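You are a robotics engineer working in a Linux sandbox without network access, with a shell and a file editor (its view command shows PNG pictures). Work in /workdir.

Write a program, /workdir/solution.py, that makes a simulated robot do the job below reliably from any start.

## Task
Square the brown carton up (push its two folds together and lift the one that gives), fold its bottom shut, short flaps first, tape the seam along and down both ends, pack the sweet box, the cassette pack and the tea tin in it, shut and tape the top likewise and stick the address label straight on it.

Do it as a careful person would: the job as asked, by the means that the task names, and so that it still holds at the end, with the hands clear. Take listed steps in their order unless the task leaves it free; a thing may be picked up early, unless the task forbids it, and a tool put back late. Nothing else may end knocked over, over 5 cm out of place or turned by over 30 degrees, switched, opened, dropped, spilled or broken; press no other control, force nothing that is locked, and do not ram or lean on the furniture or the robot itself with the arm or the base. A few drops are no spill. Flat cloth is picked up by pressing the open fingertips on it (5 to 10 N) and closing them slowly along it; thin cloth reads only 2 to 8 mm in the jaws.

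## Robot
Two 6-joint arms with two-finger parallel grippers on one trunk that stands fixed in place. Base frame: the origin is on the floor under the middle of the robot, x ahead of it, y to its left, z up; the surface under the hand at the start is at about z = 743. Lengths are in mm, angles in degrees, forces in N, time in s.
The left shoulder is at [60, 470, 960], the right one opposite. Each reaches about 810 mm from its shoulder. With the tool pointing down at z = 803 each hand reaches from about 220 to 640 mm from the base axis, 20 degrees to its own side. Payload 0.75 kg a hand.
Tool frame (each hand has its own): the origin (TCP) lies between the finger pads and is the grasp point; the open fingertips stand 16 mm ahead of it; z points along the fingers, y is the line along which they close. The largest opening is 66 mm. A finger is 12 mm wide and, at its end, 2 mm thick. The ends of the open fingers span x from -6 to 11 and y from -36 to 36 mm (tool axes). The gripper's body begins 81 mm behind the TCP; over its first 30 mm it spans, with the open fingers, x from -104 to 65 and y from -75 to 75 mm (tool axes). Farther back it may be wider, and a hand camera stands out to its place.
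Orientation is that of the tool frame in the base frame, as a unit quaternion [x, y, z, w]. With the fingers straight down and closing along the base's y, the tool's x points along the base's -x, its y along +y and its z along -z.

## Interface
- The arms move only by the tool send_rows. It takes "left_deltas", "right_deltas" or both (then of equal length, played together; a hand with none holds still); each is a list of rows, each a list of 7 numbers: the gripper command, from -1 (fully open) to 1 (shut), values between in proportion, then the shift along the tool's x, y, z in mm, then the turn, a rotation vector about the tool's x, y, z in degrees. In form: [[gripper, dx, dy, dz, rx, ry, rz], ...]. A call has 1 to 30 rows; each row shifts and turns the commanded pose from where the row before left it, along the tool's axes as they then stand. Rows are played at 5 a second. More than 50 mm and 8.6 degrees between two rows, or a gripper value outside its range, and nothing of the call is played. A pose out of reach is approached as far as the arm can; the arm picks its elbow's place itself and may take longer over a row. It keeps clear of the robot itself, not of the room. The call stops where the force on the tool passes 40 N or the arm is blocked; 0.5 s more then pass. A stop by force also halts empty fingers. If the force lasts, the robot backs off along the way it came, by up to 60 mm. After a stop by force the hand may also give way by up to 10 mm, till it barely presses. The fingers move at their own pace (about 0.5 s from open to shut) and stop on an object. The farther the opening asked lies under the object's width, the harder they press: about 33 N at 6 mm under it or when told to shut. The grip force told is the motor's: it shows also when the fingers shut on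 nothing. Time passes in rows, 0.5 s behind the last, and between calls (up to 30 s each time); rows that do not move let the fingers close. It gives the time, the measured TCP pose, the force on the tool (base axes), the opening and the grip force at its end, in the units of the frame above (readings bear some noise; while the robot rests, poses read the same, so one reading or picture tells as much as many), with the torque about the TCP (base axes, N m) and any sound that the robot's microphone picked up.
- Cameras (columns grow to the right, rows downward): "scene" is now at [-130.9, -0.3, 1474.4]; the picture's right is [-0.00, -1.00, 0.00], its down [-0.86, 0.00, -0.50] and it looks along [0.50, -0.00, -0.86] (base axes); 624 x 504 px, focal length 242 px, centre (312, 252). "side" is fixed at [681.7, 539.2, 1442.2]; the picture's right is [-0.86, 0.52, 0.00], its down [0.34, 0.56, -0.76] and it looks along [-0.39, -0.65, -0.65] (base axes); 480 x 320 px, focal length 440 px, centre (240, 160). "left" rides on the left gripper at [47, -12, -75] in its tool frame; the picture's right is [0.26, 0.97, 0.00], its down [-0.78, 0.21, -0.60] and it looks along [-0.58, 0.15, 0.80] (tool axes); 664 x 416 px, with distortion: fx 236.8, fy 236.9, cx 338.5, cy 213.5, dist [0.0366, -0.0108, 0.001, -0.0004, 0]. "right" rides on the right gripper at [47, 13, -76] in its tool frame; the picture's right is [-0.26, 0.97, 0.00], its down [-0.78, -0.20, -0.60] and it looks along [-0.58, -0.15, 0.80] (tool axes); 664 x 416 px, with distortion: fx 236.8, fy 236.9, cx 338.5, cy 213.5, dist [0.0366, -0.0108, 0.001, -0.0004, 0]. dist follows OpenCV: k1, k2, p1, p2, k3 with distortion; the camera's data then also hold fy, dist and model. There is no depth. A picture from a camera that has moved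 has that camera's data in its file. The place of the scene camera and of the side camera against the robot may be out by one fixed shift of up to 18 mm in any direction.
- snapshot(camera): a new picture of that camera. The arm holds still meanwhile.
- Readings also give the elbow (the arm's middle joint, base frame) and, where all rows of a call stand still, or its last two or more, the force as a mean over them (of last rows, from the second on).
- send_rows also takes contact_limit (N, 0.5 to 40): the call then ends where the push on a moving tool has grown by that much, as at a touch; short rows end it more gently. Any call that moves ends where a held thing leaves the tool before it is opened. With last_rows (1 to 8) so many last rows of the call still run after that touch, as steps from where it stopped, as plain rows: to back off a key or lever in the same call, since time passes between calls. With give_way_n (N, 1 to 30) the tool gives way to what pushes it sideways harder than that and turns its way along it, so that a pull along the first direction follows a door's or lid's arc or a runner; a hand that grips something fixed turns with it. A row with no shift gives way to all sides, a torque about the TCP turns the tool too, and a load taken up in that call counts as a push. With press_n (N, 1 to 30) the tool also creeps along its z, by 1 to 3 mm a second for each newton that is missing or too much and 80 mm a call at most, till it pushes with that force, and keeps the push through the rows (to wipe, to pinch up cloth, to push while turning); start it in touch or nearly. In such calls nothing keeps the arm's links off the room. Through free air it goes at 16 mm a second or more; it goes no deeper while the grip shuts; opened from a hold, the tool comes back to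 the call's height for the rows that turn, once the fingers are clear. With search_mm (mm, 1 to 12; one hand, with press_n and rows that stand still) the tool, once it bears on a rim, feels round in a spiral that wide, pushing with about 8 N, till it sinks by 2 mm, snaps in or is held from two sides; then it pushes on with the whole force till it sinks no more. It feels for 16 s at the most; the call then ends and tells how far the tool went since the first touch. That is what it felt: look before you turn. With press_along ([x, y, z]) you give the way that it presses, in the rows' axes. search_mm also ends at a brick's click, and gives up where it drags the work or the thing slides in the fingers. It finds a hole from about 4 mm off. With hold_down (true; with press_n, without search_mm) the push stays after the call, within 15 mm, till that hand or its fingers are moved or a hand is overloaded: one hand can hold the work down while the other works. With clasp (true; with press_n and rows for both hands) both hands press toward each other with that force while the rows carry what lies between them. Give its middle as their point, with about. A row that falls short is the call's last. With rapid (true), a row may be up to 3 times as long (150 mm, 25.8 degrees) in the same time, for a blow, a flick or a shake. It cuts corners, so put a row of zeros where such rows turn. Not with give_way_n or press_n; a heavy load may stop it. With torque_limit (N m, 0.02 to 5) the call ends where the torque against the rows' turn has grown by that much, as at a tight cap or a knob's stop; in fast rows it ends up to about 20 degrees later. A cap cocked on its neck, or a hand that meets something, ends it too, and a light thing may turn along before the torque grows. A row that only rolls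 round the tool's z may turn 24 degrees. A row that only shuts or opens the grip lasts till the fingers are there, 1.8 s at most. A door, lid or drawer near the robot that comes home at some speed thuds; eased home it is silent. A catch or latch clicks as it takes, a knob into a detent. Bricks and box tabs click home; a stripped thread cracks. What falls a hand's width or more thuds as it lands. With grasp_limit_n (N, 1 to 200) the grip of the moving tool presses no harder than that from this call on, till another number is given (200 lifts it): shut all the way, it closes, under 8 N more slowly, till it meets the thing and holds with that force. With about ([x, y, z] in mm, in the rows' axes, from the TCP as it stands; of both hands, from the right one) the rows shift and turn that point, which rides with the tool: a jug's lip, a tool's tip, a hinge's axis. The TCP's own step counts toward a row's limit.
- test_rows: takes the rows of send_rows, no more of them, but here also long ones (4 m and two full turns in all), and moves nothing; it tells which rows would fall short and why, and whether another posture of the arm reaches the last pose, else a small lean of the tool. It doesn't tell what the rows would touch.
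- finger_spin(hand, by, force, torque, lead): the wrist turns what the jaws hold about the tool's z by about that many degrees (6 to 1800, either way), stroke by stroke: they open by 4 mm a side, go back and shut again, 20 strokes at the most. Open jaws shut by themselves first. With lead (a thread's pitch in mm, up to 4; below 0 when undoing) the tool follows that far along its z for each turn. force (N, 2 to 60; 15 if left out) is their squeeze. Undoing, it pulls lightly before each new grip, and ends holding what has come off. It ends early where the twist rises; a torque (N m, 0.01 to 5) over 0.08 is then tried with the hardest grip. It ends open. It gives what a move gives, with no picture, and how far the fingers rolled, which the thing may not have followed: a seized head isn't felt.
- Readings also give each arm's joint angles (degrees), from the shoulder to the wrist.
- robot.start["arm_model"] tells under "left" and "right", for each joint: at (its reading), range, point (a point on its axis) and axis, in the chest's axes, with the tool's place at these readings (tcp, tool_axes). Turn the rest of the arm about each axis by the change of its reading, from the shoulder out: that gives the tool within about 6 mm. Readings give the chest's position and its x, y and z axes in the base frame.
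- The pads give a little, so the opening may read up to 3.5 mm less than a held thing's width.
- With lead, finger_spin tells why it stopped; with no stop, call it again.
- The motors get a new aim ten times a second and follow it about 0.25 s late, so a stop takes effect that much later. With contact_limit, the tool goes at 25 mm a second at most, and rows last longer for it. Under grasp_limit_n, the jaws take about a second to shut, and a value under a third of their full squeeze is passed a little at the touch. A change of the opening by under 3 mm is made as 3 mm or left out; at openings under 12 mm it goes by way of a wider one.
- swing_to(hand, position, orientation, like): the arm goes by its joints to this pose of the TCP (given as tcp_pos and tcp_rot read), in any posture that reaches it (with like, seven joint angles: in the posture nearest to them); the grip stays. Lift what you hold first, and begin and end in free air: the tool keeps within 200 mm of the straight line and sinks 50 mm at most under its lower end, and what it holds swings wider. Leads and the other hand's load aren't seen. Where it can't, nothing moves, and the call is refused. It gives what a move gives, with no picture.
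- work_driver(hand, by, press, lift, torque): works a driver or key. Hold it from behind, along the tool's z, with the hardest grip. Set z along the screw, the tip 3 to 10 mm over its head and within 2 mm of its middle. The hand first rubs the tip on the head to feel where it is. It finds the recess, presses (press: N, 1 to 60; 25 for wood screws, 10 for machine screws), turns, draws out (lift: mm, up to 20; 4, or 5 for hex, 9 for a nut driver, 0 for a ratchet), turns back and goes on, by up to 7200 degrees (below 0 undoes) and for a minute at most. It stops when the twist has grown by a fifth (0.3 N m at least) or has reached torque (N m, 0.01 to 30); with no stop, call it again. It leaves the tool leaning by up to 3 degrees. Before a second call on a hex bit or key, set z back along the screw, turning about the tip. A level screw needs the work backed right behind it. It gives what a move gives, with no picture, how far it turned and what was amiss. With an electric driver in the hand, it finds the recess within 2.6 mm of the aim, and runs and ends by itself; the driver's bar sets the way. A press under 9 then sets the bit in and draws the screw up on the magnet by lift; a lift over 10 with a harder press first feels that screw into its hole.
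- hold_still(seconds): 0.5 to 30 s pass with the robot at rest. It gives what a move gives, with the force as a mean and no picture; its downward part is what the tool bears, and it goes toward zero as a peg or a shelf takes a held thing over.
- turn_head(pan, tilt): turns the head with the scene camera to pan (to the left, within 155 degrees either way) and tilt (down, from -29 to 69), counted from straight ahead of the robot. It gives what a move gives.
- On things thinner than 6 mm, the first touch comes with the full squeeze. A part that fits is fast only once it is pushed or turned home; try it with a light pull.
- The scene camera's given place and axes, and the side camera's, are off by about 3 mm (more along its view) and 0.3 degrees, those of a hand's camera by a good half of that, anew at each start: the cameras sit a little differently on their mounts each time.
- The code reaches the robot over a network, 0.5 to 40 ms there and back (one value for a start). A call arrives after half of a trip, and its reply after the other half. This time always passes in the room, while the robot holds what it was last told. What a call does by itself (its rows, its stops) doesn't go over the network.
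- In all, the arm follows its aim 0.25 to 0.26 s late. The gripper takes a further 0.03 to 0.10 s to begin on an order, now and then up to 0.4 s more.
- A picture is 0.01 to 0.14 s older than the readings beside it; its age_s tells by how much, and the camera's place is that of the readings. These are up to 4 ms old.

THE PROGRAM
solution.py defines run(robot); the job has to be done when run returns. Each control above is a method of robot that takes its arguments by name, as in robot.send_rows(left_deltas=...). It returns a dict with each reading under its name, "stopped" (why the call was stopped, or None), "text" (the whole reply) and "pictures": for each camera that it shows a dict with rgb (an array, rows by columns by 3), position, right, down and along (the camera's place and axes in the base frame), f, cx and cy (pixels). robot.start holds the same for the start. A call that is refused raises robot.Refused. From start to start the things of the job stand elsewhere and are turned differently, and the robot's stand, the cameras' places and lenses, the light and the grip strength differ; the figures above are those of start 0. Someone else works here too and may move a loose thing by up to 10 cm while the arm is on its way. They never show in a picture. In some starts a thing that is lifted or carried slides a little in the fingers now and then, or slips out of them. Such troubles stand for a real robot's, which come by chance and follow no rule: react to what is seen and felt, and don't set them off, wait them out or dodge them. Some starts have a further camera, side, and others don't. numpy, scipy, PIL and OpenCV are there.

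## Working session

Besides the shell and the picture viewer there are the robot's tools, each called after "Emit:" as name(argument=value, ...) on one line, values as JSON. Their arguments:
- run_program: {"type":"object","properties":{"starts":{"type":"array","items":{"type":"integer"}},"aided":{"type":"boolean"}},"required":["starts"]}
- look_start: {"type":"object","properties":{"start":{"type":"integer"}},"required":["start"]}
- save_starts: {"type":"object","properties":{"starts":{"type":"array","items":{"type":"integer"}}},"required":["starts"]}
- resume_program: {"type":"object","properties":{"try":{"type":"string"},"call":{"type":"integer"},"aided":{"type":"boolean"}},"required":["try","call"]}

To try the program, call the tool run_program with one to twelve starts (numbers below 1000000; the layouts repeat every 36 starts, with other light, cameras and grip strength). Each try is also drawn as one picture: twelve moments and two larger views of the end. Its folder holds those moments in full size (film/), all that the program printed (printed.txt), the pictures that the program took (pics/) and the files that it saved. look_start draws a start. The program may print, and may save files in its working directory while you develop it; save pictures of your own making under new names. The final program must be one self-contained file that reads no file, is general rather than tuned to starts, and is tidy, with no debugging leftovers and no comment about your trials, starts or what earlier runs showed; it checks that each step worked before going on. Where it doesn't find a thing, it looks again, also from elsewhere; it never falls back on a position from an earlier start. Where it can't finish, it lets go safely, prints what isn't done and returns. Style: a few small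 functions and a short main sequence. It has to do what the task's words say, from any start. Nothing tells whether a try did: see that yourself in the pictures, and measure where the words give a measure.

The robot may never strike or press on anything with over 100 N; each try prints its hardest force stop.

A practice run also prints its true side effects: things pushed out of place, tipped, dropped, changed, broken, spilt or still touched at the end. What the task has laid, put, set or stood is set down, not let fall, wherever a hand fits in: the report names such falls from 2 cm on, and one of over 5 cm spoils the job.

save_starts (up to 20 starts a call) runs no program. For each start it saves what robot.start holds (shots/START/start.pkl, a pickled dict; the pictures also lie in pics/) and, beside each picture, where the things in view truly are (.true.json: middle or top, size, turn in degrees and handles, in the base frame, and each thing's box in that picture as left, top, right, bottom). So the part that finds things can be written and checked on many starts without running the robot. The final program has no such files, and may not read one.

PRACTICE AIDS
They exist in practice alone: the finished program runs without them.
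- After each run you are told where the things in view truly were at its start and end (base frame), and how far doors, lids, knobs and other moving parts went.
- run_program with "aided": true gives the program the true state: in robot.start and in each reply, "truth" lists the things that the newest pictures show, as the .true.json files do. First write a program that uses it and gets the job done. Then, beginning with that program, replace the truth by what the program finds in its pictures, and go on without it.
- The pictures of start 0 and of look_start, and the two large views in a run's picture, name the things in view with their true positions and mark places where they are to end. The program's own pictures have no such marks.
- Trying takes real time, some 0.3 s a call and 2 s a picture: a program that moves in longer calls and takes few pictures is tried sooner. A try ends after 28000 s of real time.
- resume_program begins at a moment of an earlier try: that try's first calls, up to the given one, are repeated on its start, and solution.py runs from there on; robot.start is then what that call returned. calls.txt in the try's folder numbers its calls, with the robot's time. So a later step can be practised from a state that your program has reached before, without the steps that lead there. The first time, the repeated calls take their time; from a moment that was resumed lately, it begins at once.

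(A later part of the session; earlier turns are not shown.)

```bash
cd /workdir && cat src/p6_ways.py; cat dev/t_sur.py dev/t_loc.py
```

```text
# ---------------------------------------------------------------- the hands' paths
# A path is a dict of legs, each a list of aims. These functions give the paths that a hand may take for one step.
# B is the carton's pose, with x along its seam and z up; F is the place on the table under it.

TIP, PAD = np.array([9.0, 0, 16]), np.array([2.0, 0, 16])       # the fingers' end: its edge under the camera, its middle


def raised(T, height):
    return pose(UP * height) @ T


def pointing(azimuth, lean):
    """The fingers point down, but by so much toward the azimuth, with the hand's camera beneath."""
    return rot(UP * azimuth) @ rot(Y * (180 - lean))


def touch(B, place, R, force=ZERO, width=None, point=TIP):
    return Aim(B @ pose(place - R @ point, R), B[:3, :3] @ force, point, width)


def drag_paths(start, goal, hand, alone=False):
    """Draw the flat carton over the table under the fingertips. One hand alone leads it; it takes both to turn it."""
    way = apply(inv(start), goal[:3, 3])
    holds = ((0, 35), (10, 14), (0, 30, -30, 55)) if hand == "left" else ([0], (10, 14), (180, 140, 90, 270))
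    for back, lean, azimuth in itertools.product(*holds):
        spot = X * 50 + way / norm(way / (80, 45, 1) + 1e-6) if alone else X * (-90 if hand == "left" else 95) - Y * back

        def aim(F, height, push=0):
            return touch(F, spot + UP * (height + np.interp(spot[0], (-110, 40), (7, 12))), pointing(azimuth, lean), -UP * push, 0, PAD)

        yield {"near": [aim(start, 45), aim(start, 12)], "feel": [aim(start, 0, push) for push in (0, 5, 10, 10)],
               "carry": [aim(F, -1, 7) for F in (start, goal)], "leave": [aim(goal, 3), aim(goal, 45)]}


def unturned(start, goal):
    """Where the flat carton is drawn to before it is turned."""
    return pose(apply(goal, X * 30) - apply(start, X * 30)) @ start


def square_paths(F, hand, squeeze=0, level=11, opened=0):
    """Push the folds together and lift the right one in an arc; then draw it far past square, as the card springs back.

    While the push is hard, the left fingers stand edgewise, so that they do not wedge in between the layers."""
    for sway, way in itertools.product((0, 12), (1, -1)):
        def aim(u, height, tilt, force=ZERO):
            spin = np.interp(tilt, (26, 38), (90, 0)) * (hand == "left")
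            R = rot(X * sway) @ axes((SIDE[hand] * sin(tilt), 0, -cos(tilt)), (sin(spin), -way * cos(spin), 0))
            width, point = (0, (2 + 5 * sin(spin), -2 * way * cos(spin), 16)) if hand == "left" else (66, (2, -33 * way, 12))
            return touch(F, (u, 0, height), R, force, width, np.array(point, float))

        def by_fold(gap, above, push=0):
            return aim(LENGTH / 2 + WIDTH * cos(opened) + gap, max(level + above, WIDTH * sin(opened) + above / 2), 17, -X * push)

        def arc(angle):
            angle = max(angle, opened + 3)
            fold = np.array([LENGTH + WIDTH * cos(angle), 0, WIDTH * sin(angle)])
            force = np.interp(angle, (8, 25, 50), (squeeze + 4, 13, 6)) * unit(fold)
            if hand == "left":
                return aim(-107, 1, np.interp(angle, (10, 95), (20, 49)), force * X - 2 * UP)
            return aim(fold[0] - 108, fold[2], 18.5 - angle / 10, -force)

        def over(angle, push, above=0):
            return aim(112 + WIDTH * cos(angle), 14 + WIDTH * sin(angle) + above, -5, -(UP + X / 4) * push)

        if hand == "left":
            path = {"near": [aim(-123, 60, 20), aim(-123, 14, 20)], "feel": [aim(-123, 2, 20, -UP * push) for push in (0, 5, 10, 10)],
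                    "touch": [aim(u, 1, 20, X * squeeze * (u > -110) - 2 * UP) for u in (-123, -123, -111, -109, -109, -109)],
                    "pop": [aim(-108, 1, tilt, X * squeeze - 2 * UP) for tilt in (20, 20, 18, 16, 18, 20, 23, 25, 23, 20)]}
            rest = {"leave": [aim(-112, 3, 46), aim(-150, 45, 46), aim(-215, 105, 46)]}
        else:
            path = {"near": [by_fold(18, 50), by_fold(14, 6)],
                    "feel": [aim(274, 3.5, 17, -UP * push) if opened < 15 else by_fold(14, 6) for push in (0, 5, 10, 10)],
                    "touch": [*[by_fold(gap, 0) for gap in (12, 9, 1)], *[by_fold(0, 0, squeeze)] * 3], "pop": [by_fold(0, 14, squeeze)] * 10}
            rest = {"press": [aim(122, 146, 10, -9 * UP - 4 * X), aim(122, 160, -2, -9 * UP - 2 * X)],
                    "over": [*[over(a, 9) for a in (90, 100, 110, 120)], over(120, 5, -29)], "back": [over(120, 0, -18), over(118, 0, 62)]}
        yield {**path, "start": [arc(15), arc(25), arc(36)], "lift": [arc(50), arc(65), arc(85)], **rest}


def clasp(poses, side, spot, width, squeeze, attitude):
    """Press on an end wall of the carton through a list of its poses; attitude(B) is the hand's, in the carton's axes."""
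    def aim(B, gap, force=0):
        return touch(B, (-side * (END + gap), *spot), attitude(B), side * X * force, width, PAD)

    start, end = poses[0], poses[-1]
    return {"touch": [aim(start, 22), aim(start, 8), aim(start, 0), aim(start, 0, squeeze)],
            "carry": [aim(B, 0, squeeze) for B in [*dense(poses, 25, 7), end]], "leave": [aim(end, 0), aim(end, 6), aim(end, 22)]}


def roll_paths(B, F, flipped, hand):
    """Lift the carton, roll it about its seam and stand it at F. The fingertips only grip when nearly square on it.

    The left ones are close together, so that both of the right ones come to bear and the carton cannot pivot."""
    angle, spot = (-180, -22) if B[2, 2] > 0.5 else (-90, 22 if flipped else -8)
    lifted, end = raised(B, F[2, 3] + 185 - B[2, 3]), raised(F, 185) @ turn(X * 180 * (angle == -180))
    poses = [B, lifted, lifted @ turn(X * angle / 2), end, raised(end, (LID if flipped else STAND) - 185)]
    for roll in (0, -15, 15, -30, 30):
        R = rot(X * (angle + roll)) @ axes(SIDE[hand] * X, -UP)
        yield clasp(poses, SIDE[hand], (0, spot), 26 if hand == "left" else 66, 17 if flipped else 14,
                    lambda B: R @ rot(Y * -10 * (B[2, :3] @ R[:, 0])))


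def slide_paths(poses, hand):
    """Slide the standing carton between the backs of the shut fingers."""
    side = SIDE[hand]
    for sway, way in itertools.product((0, -20, 20, -40, 45), (1, -1)):
        R = rot(X * sway) @ axes((side * sin(32), 0, -cos(32)), -way * Y)
        yield clasp(poses, side, (-52, 20), 0, 4, lambda B: R)


def flap_point(u, side, angle, radius, off):
    """A point by a long flap that is folded inward by the angle, so far off its middle plane to the outside."""
    return u, side * (HINGE[1] - radius * sin(angle) + off * cos(angle)), 53 + radius * cos(angle) + off * sin(angle)


def flare_paths(B, hand, _):
    """Fold a long flap outward."""
    side = SIDE[hand]
    legs = {"fold": [(0, 115, -22), (0, 55, -22), *[(-angle, 52, -4) for angle in range(0, 109, 18)]], "leave": [(-60, 52, -25), (-10, 115, -25)]}
    for lean, azimuth in itertools.product((30, 42), (0, -25, 25)):
        R = pointing(90 - 90 * side + azimuth, lean)
        yield {leg: [touch(B, flap_point(-8 * side, side, *point), R, width=0) for point in arc] for leg, arc in legs.items()}


SHORT_ARC = [(-35, 60), (-5, 55), (20, 42), (35, 22), (38, -2)]     # inward and upward from a short flap's hinge


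def tuck_paths(B, hand, _):
    """Fold a short flap of the empty carton right in and pinch it to its wall, so that it stays down."""
    side, push = SIDE[hand], 5 if hand == "left" else 2
    legs = {"fold": [*[(*point, 66) for point in (*SHORT_ARC, (33, -15), (26, -27))], (22, -27, 50), (18, -27, 35), (14, -27, 16)],
            "leave": [(18, -27, 35), (26, -27, 66), (33, -15, 66), (38, 0, 66), (10, 105, 66)]}
    for tilt in (10, 20, 0, 25):
        R = rot(-Y * side * tilt) @ pointing(90, 25)
        yield {leg: [touch(B, (side * (inward - HINGE[0]), 45, 49 + up), R, -UP * push * (width < 60), width, 16 * UP - Y * side * width / 2)
                     for inward, up, width in points] for leg, points in legs.items()}


def shut_paths(B, hand, flaps):
    """Both hands fold the short flaps. The left one straddles the far long flap and pinches it over them for the right one to press."""
    for lean, azimuth in itertools.product((45, 55, 35), (0, 15, -15)) if hand == "left" else ():
        def aim(inward, up, tilt, width=66, back=0):
            R = rot(X * tilt) @ pointing(azimuth, lean)
            place = np.array([inward - HINGE[0], 33 - flaps[FAR] / 4, 49 + up]) - R[:, 2] * back
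            return touch(B, place, R, width=width, point=TIP - Y * (width / 2 + 1))

        pinch, out = [aim(*SHORT_ARC[-1], 50, width) for width in (66, 55, 44, 33, 22, 22, 22, 22)], [aim(38, 3, 50, 36, 80)] * 3
        yield {"fold": [*[aim(*point, 0.8 * flaps[FAR]) for point in SHORT_ARC], *pinch, aim(38, 3, 50, 36), *out], "leave": out}
    for lean, azimuth in itertools.product((35, 45, 28), (160, 135, 180)) if hand == "right" else ():
        def aim(*place, push=0):
            return touch(B, place, pointing(azimuth, lean), -UP * push, 0)

        short, over = [aim(HINGE[0] - inward, -15, 49 + up) for inward, up in SHORT_ARC], [aim(75, -20, 140), aim(50, 46, 140), *[aim(50, 40, 75)] * 3]
        yield {"fold": [*short, *short[-1:] * 5, *over, aim(50, 38, LID), aim(50, 38, LID, push=14)],
               "leave": [aim(50, 38, LID + up) for up in (10, 50, 85)]}


def fold_paths(B, hand, flaps):
    """Both hands fold the long flaps, pushing against each other. A hand whose flap is far ahead backs the carton's wall instead."""
    angle = flaps[FAR if hand == "left" else NEAR]
    legs = {"fold": [(angle, 53, 32, 0), *[(a, 53, 3, 0) for a in np.linspace(angle, 50, 5)], (70, 53, 3, 6), (88, 53, 2, 12)],
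            "leave": [(75, 53, 5, 0), (45, 53, 12, 0), (35, 53, 75, 0)]}
    if angle > flaps[LONG].min() + 30:
        legs = {"fold": [(0, -12, 32, 0), *[(0, -12, 2, 0)] * 7], "leave": [(0, up, 32, 0) for up in (-12, 60)]}
    for leans, azimuth in itertools.product([(60, 45), (50, 45), (60, 53)], (-40, -25, -55) if hand == "left" else (115, 135, 90)):
        yield {leg: [touch(B, flap_point(0, SIDE[hand], *point), pointing(azimuth, np.interp(point[0], (20, 70), leans)), -UP * push, 0)
                     for *point, push in arc] for leg, arc in legs.items()}


def hold_path(B):
    """The left hand comes down with a finger on either long flap. Once the tape holds them, it moves beside the seam."""
    legs = {"hold": [(-60, 26, 80, -35, 66, 0), (-60, 24, 38, -35, 66, 0), (-60, 8, 20, -35, 66, 2), (-60, 2, 3, -35, 66, 6),
                     (-60, 0, 3, -50, 66, 6), (-60, 0, 0, -50, 66, 14)],
            "press": [(-60, 0, 0, -50, 66, 14)],
            "aside": [(-60, 0, 9, -50, 66, 0), (-45, 58, 8, -55, 0, 0), (-45, 58, 0, -55, 0, 0), (-45, 58, 0, -55, 0, 18)]}
    return {leg: [touch(B, (u, v, LID + up), pointing(azimuth, 50), -UP * push, width) for u, v, up, azimuth, width, push in points]
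            for leg, points in legs.items()}


def shove_paths(G, goal):
    """Slide the tape gun over the table by its handle."""
    for lean, azimuth in itertools.product((0, 15, -15, 30, -30), (0, 180)):
        aims = [touch(T, (-52, -17.5, 12), pointing(azimuth, lean), point=PAD) for T in (raised(G, 65), G, goal, raised(goal, 65))]
        yield {"touch": [aim._replace(width=56) for aim in aims[:2]], "carry": aims[2:3], "leave": aims[3:]}


def righting_paths(G, roll, pitch):
    """Lay the fallen tape gun flat by its handle's end.

    On its edge, it is tipped past its balance. Upside down, it is reared on its roller and spun."""
    fallen = TOPPLED["tape gun"][roll, pitch]
    arc = [apply(turn(Y * angle, X * 165) @ fallen, (-135, -17.5, 28)) for angle in range(0, 66, 13)]
    for turned, lean, spin, way in itertools.product((0, -30, 30, -60, 60), (25, 10, 40, -5, 55, -20, 70), (0, 180), (1, -1)):
        start = pose((*arc[0][:2], max(arc[0][2], 22)), pointing(0, lean) @ rot(UP * spin))
        poses = [turn(-X * roll * share, Y * 28 * sin(roll)) @ start for share in (0, 0.25, 0.5)]
        if roll == 180:
            poses = [pose(place, rot(pointing(0, 25)[:, 2] * way * angle) @ start[:3, :3])
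                     for angle, places in ((0, arc), (90, arc[-1:]), (180, arc[::-1])) for place in places]
        poses = [start @ pose(UP * -55), start, *turn(UP * turned) @ [*poses, poses[-1] @ pose(UP * -55)]]
        aims = [Aim(G @ inv(fallen) @ T) for T in poses]
        yield {"touch": [aim._replace(width=56) for aim in aims[:2]], "carry": aims[2:-1], "leave": aims[-1:]}


def nudge_paths(F, way):
    """Push the feeder back by its front, beneath the label."""
    for azimuth in (90, 70, 110, 55, 125):
        def aim(y, push=0):
            return touch(F, (0, y - 50, 32), pointing(azimuth, 60), Y * push, 0)

        yield {"touch": [aim(-55), aim(-6)], "carry": [aim(0, 3), aim(way + 4, 7)], "leave": [aim(way - 55)]}


GUN_GRIP = pose((-56, -17.5, 24), axes((cos(50), 0, -sin(50)), UP))
GUN_HELD = pose((-56, -17.5, 24), axes((cos(39), 0, -sin(39)), UP))
CANT = 15       # the roller leans on its free end, which keeps the gun's side plate off the carton


def rolling(B, grip, u, down, face, slant, twist=0, push=0, v=0):
    """The roller bears on the carton so far along and below its top; face is -90 on the first end, 0 on top, 90 on the last.

    The gun slants by so much from the upright, and the hand is turned on by twist, as the gun yields in its grip."""
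    normal, travel = np.array([-sin(face), 0, cos(face)]), np.array([-cos(face), 0, -sin(face)])
    R = rot(-travel * CANT) @ axes(-Y, (sin(slant), 0, -cos(slant))) @ rot(X * twist / 2)
    T = B @ pose((u, v, LID - down) + 17.5 * normal, R) @ pose(-ROLLER) @ turn(-UP * twist, grip[:3, 3]) @ grip
    return Aim(T, B[:3, :3] @ (0.35 * travel - normal) * push, apply(inv(grip), ROLLER))


TAPING = {"near": [(END + 25, 20, -90, 12), (END + 22, 62, -90, 12)],
          "up": [(END + 2, 62, -90, 12), (END, 48, -90, 12, 8, 4), (END, 0, -90, 20, 8, 4), (END, 0, -45, 22, 6, 3),
                 (END - 10, 0, 0, 22, 4, 3), (80, 0, 0, 14, 2, 5), (55, 0, 0, 3, 0, 8), (30, 0, 0, 3, 0, 8)],
          "along": [(-95, 0, 0, 3, 0, 8), (-END - 4, 0, 0, 10, 0, 5), (-END - 10, -5, 45, 30, -2), (-END - 14, 27, 90, 66, -3, 0, -4)],
          "down": [(-END - 8, 27, 90, 66, -3, 0, -4), (-END, 26, 90, 66, -3, 4, -4), (-END + 2, 28, 90, 66, -4, 7, -4), (-END + 3, 61, 90, 61, -4, 7, -4)],
          "cut": [(-END, 63, 90, 42, -5, 3), (-END - 25, 58, 90, 46, -3), (-END - 30, -40, 90, 30)]}


def tape_path(B, grip):
    return {leg: [rolling(B, grip, *point) for point in points] for leg, points in TAPING.items()}


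def look_paths(B, hand):
    """Look at an end wall."""
    for lean, turned in itertools.product((15, 30, 0), (0, -25, 25, -45, 45)):
        R = pointing(90 - 90 * SIDE[hand] + turned, lean)
        yield {"at": [touch(B, (-SIDE[hand] * END, 0, LID + 10) + 75 * np.cross(UP, R[:, 1]), R, width=66)]}


def glance_paths(place, azimuth):
    """Look at a place from some way off."""
    for lean, turned in itertools.product((30, 10, 50, -15), (0, -25, 25)):
        yield {"at": [touch(pose(), place, pointing(azimuth + turned, lean), width=66, point=UP * 190)]}


# Where each of the goods is to stand in the carton (x, y, turn) and how far the hand leans that puts it there.
PACKING = {"sweet box": (-25, 21, 8, 0), "cassette pack": (-30, -30, 8, 0), "tea tin": (72, -22, 0, 28)}


def goods_grip(name, azimuth, lean, off_centre=0):
    """A low thing is held by the very fingertips, to keep the gripper's body high."""
    length, width, height = GOODS[name]
    return pose((off_centre * (width - length) * cos(azimuth), 0, max(height - 15, 32)), pointing(azimuth, lean)) @ pose(X * -2)


def jaws_for(name):
    return min(GOODS[name][1] + 22, 66) if name in GOODS else 56


def pick_paths(name, T, grip):
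    """Straight down or, where something is in that way, along the fingers."""
    alike = range(0, 360, {"tea tin": 30, "tape gun": 360}.get(name, 180))
    ends = [T] if T[2, 2] > 0.5 else [T, T @ turn(Y * 180, UP * GOODS[name][2] / 2)]
    poses = [P for P in (end @ turn(UP * angle) @ grip for end in ends for angle in alike) if abs(P[2, 1]) < 0.1 < -P[2, 2]]
    ways = [(P, UP) for P in poses] + [(P, P[:3, 2] / P[2, 2]) for P in poses if name in GOODS and P[2, 2] > -0.95]
    heights = range(55, -1, -11) if name in GOODS else (1, 0)
    return ({"at": [Aim(pose(way * height) @ P, width=jaws_for(name)) for height in heights]} for P, way in ways)


def packing_grips(name):
    lean = PACKING[name][3]
    return [goods_grip(name, 0, lean), goods_grip(name, 180, -1.3 * lean)]


def pack_path(B, name, grip):
    """Into the middle of the carton's mouth, sideways and down onto its floor."""
    x, y, turned, _ = PACKING[name]
    places = [(0.6 * x, -25, 105), (0.7 * x, 0.6 * y, 45), (x, y, 25), (x, y, -35), (x, y, -47)]
    aims = [Aim(B @ pose(place, rot(UP * turned)) @ grip) for place in places]
    return {"lower": aims, "leave": aims[::-1]}


def label_aim(L, R, y, height, width):
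    """The jaws lie over and under the near end of the label, whose middle is at L."""
    return touch(L, (0, y, height), R, width=width, point=PAD - 9 * UP)


def label_grips():
    for azimuth, way in itertools.product((0, 25, -25, 50, -50, 75, -75), (1, -1)):
        yield rot(X * -29) @ rot(UP * azimuth) @ axes(Y, way * X)


def peel_path(feeder, R):
    L = feeder @ OFFERED
    return {"near": [label_aim(L, R, -80, 8, 26), label_aim(L, R, -68, 8, 26)], "touch": [label_aim(L, R, -35, 8, 26)],
            "lift": [label_aim(L, R, -35, 34, 0), label_aim(L, R, -43, 80, 0)]}


def lay_path(L, R):
    return {"lay": [label_aim(L, R, *place, 0) for place in ((-22, 80), (-22, 46), (-30, 29), (-34, 16), (-35, 10))],
            "leave": [label_aim(L, R, *place, 14) for place in ((-35, 15), (-35, 15), (-35, 15), (-68, 15), (-100, 45))]}


def smooth_paths(L):
    """Press the label's far end down, and all of it once the other hand has let go."""
    dabs = [(x, y, *dab) for y in (-30, 0, 30) for x in (-16, 16) for dab in ((8, 0), (0, 0), (0, 7), (0, 7), (8, 0))]
    legs = {"press": [(0, 25, 50, 0), (0, 25, 8, 0), (0, 25, 0, 0), (0, 25, 0, 7), (0, 25, 0, 7)], "dab": [(0, 25, 8, 0), *dabs, (16, 30, 50, 0)]}
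    for lean, azimuth in itertools.product((25, 35, 45), (-90, -115, -65, -140, -40, -165, -15)):
        yield {leg: [touch(L, place, pointing(azimuth, lean), -UP * push, 0) for *place, push in points] for leg, points in legs.items()}
# t_sur.py [starts] : survey on saved pictures (latest run of each start)
exec(open('/workdir/dev/ev.py').read())
def surveys():
    D={}
    for p in sorted(glob.glob('/workdir/runs/075_*/log.pkl'))+sorted(glob.glob('/workdir/runs/*/obs001.pkl')):
        if 'obs' in p and not glob.glob(p.replace('obs001','ck1')): continue
        D[int(p.split('/')[-2].split('start')[1])]=p
    return D
def load(p):
    o=pickle.load(open(p,'rb')); L,T=(o['views'],o['T']) if 'obs' in p else o
    V=[View(c,dict(p,rgb=cv2.imdecode(p['rgb'],1)),j,w) for c,p,j,w in L]
    if len(V)==20: del V[17],V[8]
    return V[:17],T
if __name__=='__main__' and 't_sur' in sys.argv[0]:
    D=surveys(); K=sorted(D); a=sys.argv[1:]
    for s in K[int(a[0][1])::2] if a[0][0]=='h' else map(int,a):
        V,T=load(D[s]); C=cell(s); S=C.state; t0=time.time(); m=C.calibrate(V)
        E={n:err(C,T,n) for n in THINGS}
        print(s,f'met {m:.2f} dz {S["table"][3]-T["sweet box"]["foot_top_z"][0]:.0f}',f([C.score(V,n)[0] for n in THINGS],1),*[n[:4]+f(e) for n,e in E.items() if np.abs(e).max()>4.5],round(time.time()-t0),flush=True)
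exec(open('/workdir/dev/ev.py').read())
import collections
S=collections.defaultdict(list); t0=time.time(); rnd=np.random.default_rng(1); D=float(sys.argv[2]); N=0
for o,C,V in allobs(sys.argv[1],'locate'):
    n=o['name']; a=rnd.uniform(0,360); C.state[n][:3]+=D*np.array([cos(a),sin(a),rnd.uniform(-.1,.1)])*rnd.uniform(.3,1); N+=1
    sc=C.track(V,n); E=errs(C,o); e=E[n]; e[2]*=n!='tea tin'
    nu=max(norm((forward(v.camera,v.joints[v.camera]+C.state[v.camera])-forward(v.camera,v.joints[v.camera]+C.errors[v.camera]))[:3,3]) for v in V[1:]) if len(V)>1 else 0
    S[n[:5]].append((norm(e[:2]),abs(e[2]),abs(E.get('square',[0])[0]),np.abs(E.get('flaps',0)).max(),nu,sc))
    if norm(e[:2])>9 or abs(e[2])>3 or np.abs(E.get('flaps',0)).max()>12 or sc<.33 or nu>6: print(o['id'],o['step'],n[:4],*map(f,E.values()),f(sc,2),f(nu))
for k,v in sorted(S.items()): print(k,len(v),f(np.median(v,0),1),f(np.max(v,0)[:5]),f(np.min(v,0)[5:],2))
print((time.time()-t0)/N)
```

```bash
cd /workdir && cat dev/ev.py dev/t_col.py; cat /tmp/c2.py; cat mk mkfinal; wc -l dev/harness.py; ls runs | tail -20
```

```text
exec(open('/workdir/dev/sv.py').read())
import copy
def obs(p):
    if not p.endswith('pkl'): r,n=p.split('/'); p=glob.glob(f'/workdir/runs/{r.replace("_","_start")}/obs{int(n):03d}.pkl')[0]
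    o=pickle.load(open(p,'rb')); o['id']=p.split('/')[-2].replace('start','')+'/'+str(int(p[-7:-4]))
    if o['kind']=='survey': return o,None,None
    C=cell(0); b=copy.deepcopy(o['before']); C.state.update(b.pop('state')); C.__dict__.update(b); C.toppled={k:v if isinstance(v,tuple) else (90,0) if v and k in GOODS else None for k,v in C.toppled.items()}
    if 'lower' in b:
        C.flipped=b['lower']>0; C.taped=o['step'] in(11,20,21) or o['step']==12 and not C.flipped
        if C.taped or C.flipped: C.state['square'][0]=90
    if o['kind']=='held': o['loads'][o['hand']]=(o['name'],GUN_HELD if o['name']=='tape gun' else o['grip'])
    for h,(n,g) in o['loads'].items(): C.arms[h].load=load_of(n,g) if n else NO_LOAD
    V=[View(c,dict(p,rgb=cv2.imdecode(p['rgb'],1)),j,w) for c,p,j,w in o['views']]
    for h in SIDE: C.arms[h].joints=V[0].joints[h]; C.arms[h].opening=V[0].widths[h]
    return o,C,V
def allobs(pat,kind,names=None):
    for p in sorted(glob.glob(f'/workdir/runs/{pat}*/obs*.pkl')):
        o=pickle.load(open(p,'rb'))
        if o['kind']==kind and (not names or o['name'] in names) and len(o['true']): yield obs(p)
def errs(C,o): return {k:C.state[k]-v for k,v in o['true'].items()}
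def why(C,hand,paths,parts,load=NO_LOAD,top=4):
    out=[]
    for i,path in enumerate(paths):
        k,Q=C.arms.rate(hand,path,parts,load); aims=[a for l in path.values() for a in l]; m,r=arm_balls(hand,Q,max(a.width or 0 for a in aims),load.balls); D=distance(m,parts)-r-5
        L=np.minimum(Q-LOWEST,HIGHEST-Q); c={f'q{L.min(0).argmin()+1}@{L.min(1).argmin()}/{len(Q)}':L.min(),f'ball{D.min(0).argmin()}{f(m.reshape(-1,3)[D.argmin()])}':D.min()/2,'low':(m[...,2]-r)[:,:BODY_BALLS].min()-C.state['table'][3],'swing':(90-abs(np.diff(Q[:,3],prepend=Q[0,3])).max())/5,'q5~0':abs(Q[:,4]).min()-5}
        out.append((k,f'#{i}:'+' '.join(f'{n}={v:.0f}' for n,v in c.items() if v<6)))
    return ' | '.join(s for k,s in sorted(out,reverse=True)[:top])
def layout(s):
    C=cell(s); S=pickle.load(open(f'/workdir/dev/st/L{s}.pkl','rb')); C.state.update(S); C.wood=BROWN; return C
# colour of each thing in the survey's pictures
exec(open('/workdir/dev/ev.py').read())
rows={}; D={}
for p in sorted(glob.glob('/workdir/runs/1*/obs001.pkl')):
    if glob.glob(p.replace('obs001','ck1')): D[int(p.split('/')[-2].split('start')[1])]=p
for s,p in D.items():
    o=pickle.load(open(p,'rb'))
    if o['kind']!='survey': continue
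    C=cell(0); b=copy.deepcopy(o['after']); C.state.update(b.pop('state')); C.wood=b['wood']
    V=[View(c,dict(p,rgb=cv2.imdecode(p['rgb'],1)),j,w) for c,p,j,w in o['views']]
    if s==288: C.state['tape gun'][:3]=341,-602,-13
    for n in THINGS:
        parts=C.parts(n); others=C.obstacles('table',n)
        for v in V:
            for part in parts:
                if part.colour:
                    P=apply(part.T,.6*CORNERS*part.half); uv=v.project(C.state,P); seen=~hidden(v.place(C.state)[:3,3],P,others)&(sample(v.clear(C.state),uv)>0)
                    rows.setdefault((n+'/label'*(n=='feeder' and part.colour==WHITE),part.colour),{}).setdefault((s,v.camera),[]).extend(sample(v.rgb,uv)[seen])
    rows.setdefault(('wood',BROWN),{})[s,'scene']=[C.wood]
pickle.dump(rows,open('/tmp/cols.pkl','wb'))
import pickle,numpy as np
np.set_printoptions(precision=2,suppress=True,linewidth=200)
R=pickle.load(open('/tmp/cols.pkl','rb'))
for (n,c),D in R.items():
    M=np.array([np.median(v,0) for v in D.values() if len(v)]); print(n,len(M),c,np.median(M,0),end=' ')
    for off in (10,40):
        L=np.log(M+off); L-=L.mean(1,keepdims=True); d=((L-np.median(L,0))**2).sum(1); print('|',np.sqrt(np.linalg.eigvalsh(np.cov(L.T))[1:]),np.percentile(d,[50,95,100]),end=' ')
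    print()
#!/usr/bin/env python3
# mk [TRUTH=2 VERB=1 STOP=99 DOG=3600 CK=runs/x/ck5.pkl X=extra.py]
import sys,glob,base64,pickle,subprocess
o=dict(TRUTH=0,VERB=0,STOP=99,DOG=4000,CK='',MARK='',FILM='',MAXF=3,EVERY=1,X=''); o.update(a.split('=') for a in sys.argv[1:])
R=lambda f:open(f if f[0]=='/' else '/workdir/'+f).read()
src='\n\n'.join(open(f).read() for f in sorted(glob.glob('/workdir/src/p*.py')))
src+='\n'+R('dev/dog.py').replace('900',str(o['DOG']))+R('dev/shim.py')+R('dev/truth.py')+R('dev/harness.py')
src+=f"\nTRUTH,VERB,STOP={o['TRUTH']},{o['VERB']},{o['STOP']}\nMARK,FILM,MAXF=[{o['MARK']}],[{o['FILM']}],{o['MAXF']}\nEVERY={o['EVERY']}\nCK=None\n"
if o['CK']:
    b=open(o['CK'],'rb').read(); src+=f"CK=pickle.loads(base64.b64decode({base64.b64encode(b)}))\n"; print('resume at call',pickle.loads(b)['n'])
if o['X']: src+=R(o['X'])
open('/workdir/solution.py','w').write(src); compile(src,'s','exec'); subprocess.run('date')
#!/usr/bin/env python3
import glob
src='\n\n\n'.join(open(f).read().strip('\n') for f in sorted(glob.glob('/workdir/src/p*.py')))+'\n'
compile(src,'s','exec'); open('/workdir/solution.py','w').write(src); print(len(src.splitlines()),'lines')
134 dev/harness.py
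119_start54
119_start55
119_start60
119_start62
119_start64
119_start67
119_start68
127_start288
127_start289
127_start290
127_start291
127_start293
127_start295
127_start296
127_start297
127_start298
127_start299
127_start300
127_start302
128_start288
```

```bash
cd /workdir && cp src/p3_vision.py /tmp/p3_old.py && timeout 100 python3 /tmp/c2.py; cat dev/sv.py | head -40; sed -n 1,134p dev/harness.py | cut -c1-220
```

```text
sweet box 138 (95, 48, 80) [98. 54. 79.] | [0.05 0.06] [0.   0.02 0.07] | [0.04 0.05] [0.   0.01 0.03] 
cassette pack 138 (45, 78, 130) [ 57.75  82.5  112.5 ] | [0.06 0.22] [0.02 0.24 0.36] | [0.04 0.17] [0.01 0.14 0.21] 
tea tin 138 (65, 105, 58) [65.  88.5 52.5] | [0.06 0.08] [0.01 0.03 0.07] | [0.04 0.06] [0.   0.01 0.03] 
tape gun 138 (175, 58, 48) [161.25  60.    50.5 ] | [0.08 0.14] [0.02 0.09 0.2 ] | [0.06 0.1 ] [0.01 0.05 0.07] 
feeder 138 (52, 50, 48) [70.   68.   65.75] | [0.04 0.07] [0.   0.02 0.22] | [0.03 0.06] [0.   0.01 0.14] 
feeder/label 138 (205, 188, 168) [201.   189.75 177.75] | [0.03 0.05] [0.   0.01 0.02] | [0.02 0.05] [0.   0.01 0.02] 
carton 138 (165, 120, 78) [156.5 119.   76. ] | [0.04 0.06] [0.   0.02 0.04] | [0.03 0.05] [0.   0.01 0.02] 
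leaflet 138 (205, 188, 168) [138.75 105.    72.25] | [0.04 0.1 ] [0.01 0.03 0.08] | [0.03 0.07] [0.   0.02 0.05] 
wood 46 (165, 120, 78) [162.  125.   81.5] | [0.05 0.08] [0.01 0.03 0.04] | [0.05 0.06] [0.   0.02 0.02] 
import sys; sys.excepthook=lambda t,e,b:print(t.__name__,e,[(x.filename[-12:],x.lineno) for x in __import__("traceback").extract_tb(b,99)][-4:])
import sys,pickle,glob,time
for f in sorted(glob.glob('/workdir/src/p[1-9]*.py')): exec(compile(open(f).read(),f,'exec'))
np.set_printoptions(precision=1,suppress=True,linewidth=200)
def load(s):
    L,T=pickle.load(open(sorted(glob.glob(f'/workdir/runs/07[5-9]_start{s}/log.pkl'))[-1],'rb'))
    return [View(c,dict(p,rgb=cv2.imdecode(p['rgb'],1)),j,w) for c,p,j,w in L],T
def show(view,state,parts,sc=1,crop=None,others=()):
    im=cv2.resize(view.rgb,None,fx=sc,fy=sc,interpolation=cv2.INTER_CUBIC)
    uv=view.project(state,stroke_ends(parts,*seen_strokes(view,state,parts,others)))
    for a,b in (uv+.5)*sc-.5: cv2.line(im,tuple(((a*.7+b*.3)*16).astype(int).tolist()),tuple(((a*.3+b*.7)*16).astype(int).tolist()),(0,255,0),1,cv2.LINE_AA,4)
    return im if crop is None else im[int(crop[1]*sc):int(crop[3]*sc),int(crop[0]*sc):int(crop[2]*sc)]
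def sheet(ims,cols,name='a'):
    h,w=max(i.shape[0] for i in ims),max(i.shape[1] for i in ims); W=np.zeros((h*-(-len(ims)//cols),w*cols,3),np.uint8)
    for k,i in enumerate(ims): W[k//cols*h:k//cols*h+i.shape[0],k%cols*w:k%cols*w+i.shape[1]]=i
    cv2.imwrite(f'/workdir/v/{name}.png',W[...,::-1])
TN={'tape gun':'red tape gun','feeder':'label feeder','carton':'brown carton'}
def tru(T,n):
    t=T.get(TN.get(n,n))
    if t is None: return np.full(3,np.nan)
    return np.array([*(np.array(t['centre']))[:2],t['yaw']])
def err(C,T,n): e=C.state[n][:3]-tru(T,n); e[2]=wrap(e[2],180 if n in GOODS else 360)*(n!='tea tin'); return e
def f(a,d=0): return '('+' '.join(f'{x:.{d}f}' for x in np.ravel(a))+')'
def cell(s):
    class Rb: start=pickle.load(open(f'/workdir/shots/{s%36}/start.pkl','rb'))
    return Cell(Rb)
import base64,copy
STAMP=[0]; LOG=[]; VIEWS=[]
def fresh(n0): return {k:t for k,t in R.T.items() if t['n']>n0}
def cstate(C): return dict(state=copy.deepcopy(C.state),**{k:copy.deepcopy(v) for k,v in C.__dict__.items() if k not in('state','arms','robot','views')})
_snap=Cell.snap
def snap(C,c):
    v=_snap(C,c); VIEWS.append((c,dict(v.picture,rgb=cv2.imencode('.jpg',v.rgb,[1,96,cv2.IMWRITE_JPEG_SAMPLING_FACTOR,0x111111])[1]),v.joints,v.widths)); return v
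Cell.snap=snap
def loads(C): return {h:(C.arms[h].load.name,C.arms[h].load.grip) for h in SIDE}
def keep(**k): LOG.append(0); pickle.dump(dict(k,views=VIEWS[:],step=STAMP[0],call=R.n,loads=loads(J.cell)),open(f'obs{len(LOG):03d}.pkl','wb')); VIEWS.clear()
_loc,_held,_sur=Cell.locate,Cell.locate_held,Cell.survey
def survey(C):
    _sur(C); keep(kind='survey',T=R.T,after=cstate(C))
    E={n:[(C.state[k]-v)[:3] for k,v in true_state(C,R.T,n).items() if k==n] for n in THINGS}
    print(' dz',f(C.state['table'][3]-R.T['sweet box']['foot_top_z'][0],1),*[n[:4]+f(e) for n,e in E.items() if np.abs(e).max(initial=0)>3.5])
def locate(C,n,*h,**k):
    n0=R.n; VIEWS.clear(); before=cstate(C); trouble=None; out=None
    try: out=_loc(C,n,*h,**k)
    except Failed as e: trouble=e
    T=fresh(n0); ts=true_state(C,T,n) if T else {}; keep(kind='locate',name=n,kw=k,before=before,after=cstate(C),T=T,true=ts)
    E={k:C.state[k]-v for k,v in ts.items()}; bad=any(abs(e[:2 if n=='tea tin' else 4]).max()>(20 if k=='flaps' else 12) for k,e in E.items() if not(k=='flaps' and C.taped)); mv=norm(C.state[n][:2]-before['state'][n][:2]
    if mv>25: print(f'[o{len(LOG)} {n[:4]} moved {mv:.0f}]',end=' ')
    if VERB or bad or trouble: print(f'  o{len(LOG)}',n[:5],*[f(v[:3] if k==n else v) for k,v in ts.items()],*(['err',*map(f,E.values())] if bad and TRUTH<2 else []),trouble or '')
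    if TRUTH>1 or TRUTH and (bad or trouble): C.state.update(ts)
    elif trouble: raise trouble
    return out
def held(C,h):
    n,g=C.arms[h].load[:2]; n0=R.n; VIEWS.clear(); before=cstate(C); _held(C,h); G=C.arms[h].load.grip; T=fresh(n0); t=true_grip(C,T,h,n,G); keep(kind='held',name=n,hand=h,grip=g,got=G,before=before,T=T,true=t)
    p=ROLLER if n=='tape gun' else UP*20; e=apply(inv(G),p)-apply(inv(t),p); d=apply(inv(G),p)-apply(inv(g),p)
    if norm(e)>9 or norm(d)>12: print(f'  o{len(LOG)} held',n[:5],'slid',f(d),'err',f(e),end=' ')
Cell.locate,Cell.locate_held,Cell.survey=locate,held,survey
_rec=Job.recover
def recover(J,n,h):
    C=J.cell; n0=R.n; VIEWS.clear(); before=cstate(C)
    try: _rec(J,n,h)
    finally: T=fresh(n0); t=T.get(TN.get(n,n),{}); keep(kind='seek',name=n,before=before,T=T,true={}); print(f'  o{len(LOG)} sought',n[:5],f(C.state[n]),C.toppled.get(n),*[t.get(k,'') for k in('centre','yaw','tilt')])
Job.recover=recover
_sk=Cell.seek
def seek(C,V,n): s=_sk(C,V,n); print(f'[seek {s:.2f}',C.toppled[n],end='] '); return s
Cell.seek=seek
_ro=Cell.rolled
def rolled(C,fl):
    n0=R.n; VIEWS.clear(); before=cstate(C); ok=_ro(C,fl); T=fresh(n0); ts=true_state(C,T,'carton'); keep(kind='locate',name='carton',kw={},before=before,after=cstate(C),T=T,true=ts)
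    print('r'+f((C.state['carton']-before['state']['carton'])[:3])+'!'*(not ok),end=' '); return ok
Cell.rolled=rolled
_tg=Cell.tape_gaps
def tg(C):
    g=_tg(C)
    if len(g): print('[gaps',len(g),f(g[[0,-1]]-END),end='] ')
    return g
Cell.tape_gaps=tg
_tf=Cell.track_flaps
def tf(C,V,b):
    a=C.state['flaps'].copy(); _tf(C,V,b)
    if np.abs(a-C.state['flaps']).max()>15: print('[flaps',f(a),f(C.state['flaps']),end='] ')
Cell.track_flaps=tf
_ta=Cell.tucked_angle
def ta(C,k): a=_ta(C,k); print(f't{a}',end=' '); return a
Cell.tucked_angle=ta
def mark(J,*tag):
    x=[R.T.get('left wall',{}).get('now')]; a=J.arms['right']
    if a.load.name=='tape gun':
        g=true_grip(J.cell,R.T,'right','tape gun',a.load.grip); C=J.cell; B=C.spot(true_state(C,fresh(R.n-1),'carton')['carton'])@inv(J.floor())@C.frame('carton'); x=['rol',f(apply(inv(B)@a.tool@inv(g),ROLLER)-UP*LID),R.
    print(' m',*tag,R.n,*[f(R.last[h+'_wrist_force'])+f((J.arms[h].tool-J.arms[h].aim)[:3,3]) for h in SIDE],*x)
Job.mark=mark
_gr=Job.ground
def ground(J,P):
    Q=_gr(J,P); print('g'+f([(Q[h]['feel'][0].T-P[h]['feel'][0].T)[2,3] for h in P]),end=' '); return Q
Job.ground=ground
_lg=Job.let_go
def let_go(J,hs):
    import sys; e=sys.exc_info()[1]; print('FAILED',str(e)[:70],*[fr.name for fr in traceback.extract_tb(e.__traceback__)][1:4]); J.cell.snap('scene'); FAILS.append(0)
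    if len(FAILS)>MAXF: raise KeyError('too many failures')
    _lg(J,hs)
Job.let_go=let_go; FAILS=[]
_call=Arms.call; JL=[]
def call(A,c,**k):
    r=_call(A,c,**k)
    for h in SIDE:
        a=A[h]
        if h+'_deltas' in k: JL.append((h,R.n,STAMP[0],a.load.weight,norm(a.force),a.sent,a.joints,a.meant,a.way,False))
    return r
Arms.call=call
_le=Arms.learn
def learn(A,*hs):
    for h in hs: a=A[h]; JL.append((h,R.n,STAMP[0],a.load.weight,norm(a.force),a.sent,a.joints,a.meant,a.way,True))
    _le(A,*hs)
Arms.learn=learn
_fo=Arms.follow
def follow(A,paths,**legs):
    for k,v in legs.items():
        if STAMP[0] in FILM:
            P={h:p[k] for h,p in paths.items() if k in p}; n=len([*P.values()][0])
            for i in range(0,n,EVERY):
                A.move(v,**{h:p[i:i+EVERY] for h,p in P.items()}); n0=R.n; R.snapshot(camera='side' if SIDECAM else 'scene'); A['right'].load.name or print(*map(f,true_state(J.cell,fresh(n0),'carton').values()),end=''); 
            if k=='near': A.learn(*P)
            continue
        _fo(A,paths,**{k:v})
        if STAMP[0] in MARK: mark(J,k)
Arms.follow=follow
_Plan=Plan
def Plan(C):
    global PLAN
    if CK: PLAN=_Plan.__new__(_Plan); PLAN.__dict__.update(CK['plan'],cell=C)
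    else: PLAN=_Plan(C); print(f' plan {PLAN.rating:.0f}',f(PLAN.gun),f(PLAN.square),f(PLAN.tape))
    return PLAN
_seq=sequence
def sequence(job):
    global J
    J=job; C=job.cell
    if CK:
        C.state.update(CK['cell'].pop('state')); C.__dict__.update(CK['cell']); job.__dict__.update(CK['job'])
        for h in SIDE:
            a=job.arms[h]; a.__dict__.update(CK[h]); a.load=Load(*a.load)
    for i,step in enumerate(_seq(job)):
        if CK and i<CK['i']: continue
        if i>=STOP: return
        STAMP[0]=i; print(f'{i}:{step[1].__name__}@{R.n+(CK["n"] if CK else 0)}',end=' ')
        if i: pickle.dump(dict(i=i,n=R.n+(CK['n'] if CK else 0),cell=cstate(C),job={k:v for k,v in job.__dict__.items() if k not in('cell','arms','state')},plan={k:v for k,v in PLAN.__dict__.items() if k!='cell'},**{h:{k
        yield step
_run=globals().get('run')
def run(robot):
    global R,SIDECAM
    try: robot.snapshot(camera='side'); SIDECAM=True
    except Exception: SIDECAM=False
    R=Rec(robot); R.n=int(SIDECAM); t0=time.process_time()
    try:
        if _run: _run(R)
        else:
            for what,step,*a in sequence(Job(R)): step(*a)
    except Failed as e: print('FAILED',e,[fr.name for fr in traceback.extract_tb(e.__traceback__)][1:])
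    except Exception as e: print(repr(e),[(x.name,x.lineno) for x in traceback.extract_tb(e.__traceback__)][-4:])
    R.snapshot(camera='scene'); SIDECAM and R.snapshot(camera='side'); R.turn_head(pan=150,tilt=0); R.snapshot(camera='scene')
    pickle.dump(JL,open('joints.pkl','wb')); print('cpu',round(time.process_time()-t0),'t',R.last.get('t'))
```

```bash
cd /workdir && cat dev/mkst.py; cat dev/truth.py | cut -c1-250; ls shots | wc -l; ls shots/2000 shots/2000/pics
```

```text
# states for saved starts whose stand differs from that of their layout
exec(open('/workdir/dev/sv.py').read())
import os
sys.path.insert(0,'/workdir/dev'); from stands import T
seen={}
for s in sorted(int(d) for d in os.listdir('/workdir/shots')):
    a,b=T(s),T(s%36); ns=[n for n in ('sweet box','cassette pack','tea tin','label feeder','red tape gun','brown carton') if n in a and n in b]
    dy=np.median([wrap(a[n]['yaw']-b[n]['yaw'],180) for n in ns]); R=rot(UP*dy); sh=np.mean([np.array(a[n]['centre'])-R@b[n]['centre'] for n in ns],0)
    key=(s%36,round(dy),*np.round(sh[:2]/10)); seen.setdefault(key,[]).append(s)
    if len(seen[key])==1 and s>=36 and os.path.exists(f'/workdir/dev/st/L{s%36}.pkl'):
        S=pickle.load(open(f'/workdir/dev/st/L{s%36}.pkl','rb'))
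        for n in REGIONS: S[n]=np.array([*(R[:2,:2]@S[n][:2]+sh[:2]),S[n][2]+dy,S[n][3]])
        pickle.dump(S,open(f'/workdir/dev/st/L{s}.pkl','wb'))
for L in range(36):
    K=[k for k in seen if k[0]==L]
    if len(K)>1: print(L,*[f'{f(k[1:])}:{seen[k][0]}x{len(seen[k])}' for k in K])
TN={'tape gun':'red tape gun','feeder':'label feeder','carton':'brown carton'}
def f(a,d=0): return '('+' '.join(f'{x+0:.{d}f}'.replace('-0','0') if abs(x)<.5 and not d else f'{x:.{d}f}' for x in np.ravel(a))+')'
def true_state(C,T,n):
    S=C.state
    if n!='carton':
        t=T.get(TN.get(n,n))
        if t is None: return {}
        a=S[n][2]+wrap(t['yaw']-S[n][2],180 if n in GOODS else 360)*(n!='tea tin')
        return {n:np.array([*t['centre'][:2],a,S[n][3]])}
    from scipy.optimize import least_squares
    o={}; sq=next((180-T[k]['now'] if k=='back wall' else T[k]['now'] for k in('left wall','right wall','back wall') if k in T),S['square'][0])
    e,W=('top',('back','right','front','left')) if C.flipped else ('bottom',('front','right','back','left'))
    o['square']=np.array([180-sq if C.flipped else sq]); o['flaps']=np.array([T.get(f'{k} {e} flap',{'now':a})['now'] for k,a in zip(W,S['flaps'])],float)
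    keep=S['carton'],S['square']; S['square']=o['square']
    def res(p):
        S['carton']=np.array([*p,0]); r=[(p-keep[0][:3])*.003]
        for k,(w,l,h) in zip(W,carton_walls(C.frame('carton'),S['square'][0])):
            t=T.get('brown carton' if k=='front' else k+' wall')
            if t: r.append((w[:3,3]-t['centre'])[:2])
            for ee in('top','bottom'):
                t=T.get(f'{k} {ee} flap')
                if t: r.append((apply(w,UP*h*(1 if ee==e else -1))-t['pivot'])[:2]); r.append([20*np.dot(np.cross(w[:3,0],t['axis']),UP)])
        return np.concatenate(r)
    s=least_squares(res,keep[0][:3]); S['carton'],S['square']=keep; o['carton']=np.array([*s.x,0])
    if abs(s.fun).max()>5: print('   truth misfit',f(abs(s.fun).max()))
    return o
def true_grip(C,T,h,n,g):
    t=T.get(TN.get(n,n))
    if t is None: return g
    tool=C.arms[h].tool
    if n!='tape gun':
        G=inv(g); G[:3,3]+=apply(inv(tool),t['centre'])-apply(G,UP*GOODS[n][2]/2); return inv(G)
    c,k=apply(inv(tool),[t['centre'],t['handles'][0]]); x=unit((c-k)*[1,0,1]); G=np.column_stack([x,-Y,np.cross(x,-Y)])
    y=np.degrees(np.arcsin(-(c-k)[1]/94.6))-10.7; return inv(pose(c,G@rot(UP*y))@pose(-UP*29))
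156
shots/2000:
pics
start.pkl

shots/2000/pics:
000_left.json
000_left.png
000_left.true.json
000_right.json
000_right.png
000_right.true.json
000_scene.json
000_scene.png
000_scene.true.json
000_side.json
000_side.png
000_side.true.json
```

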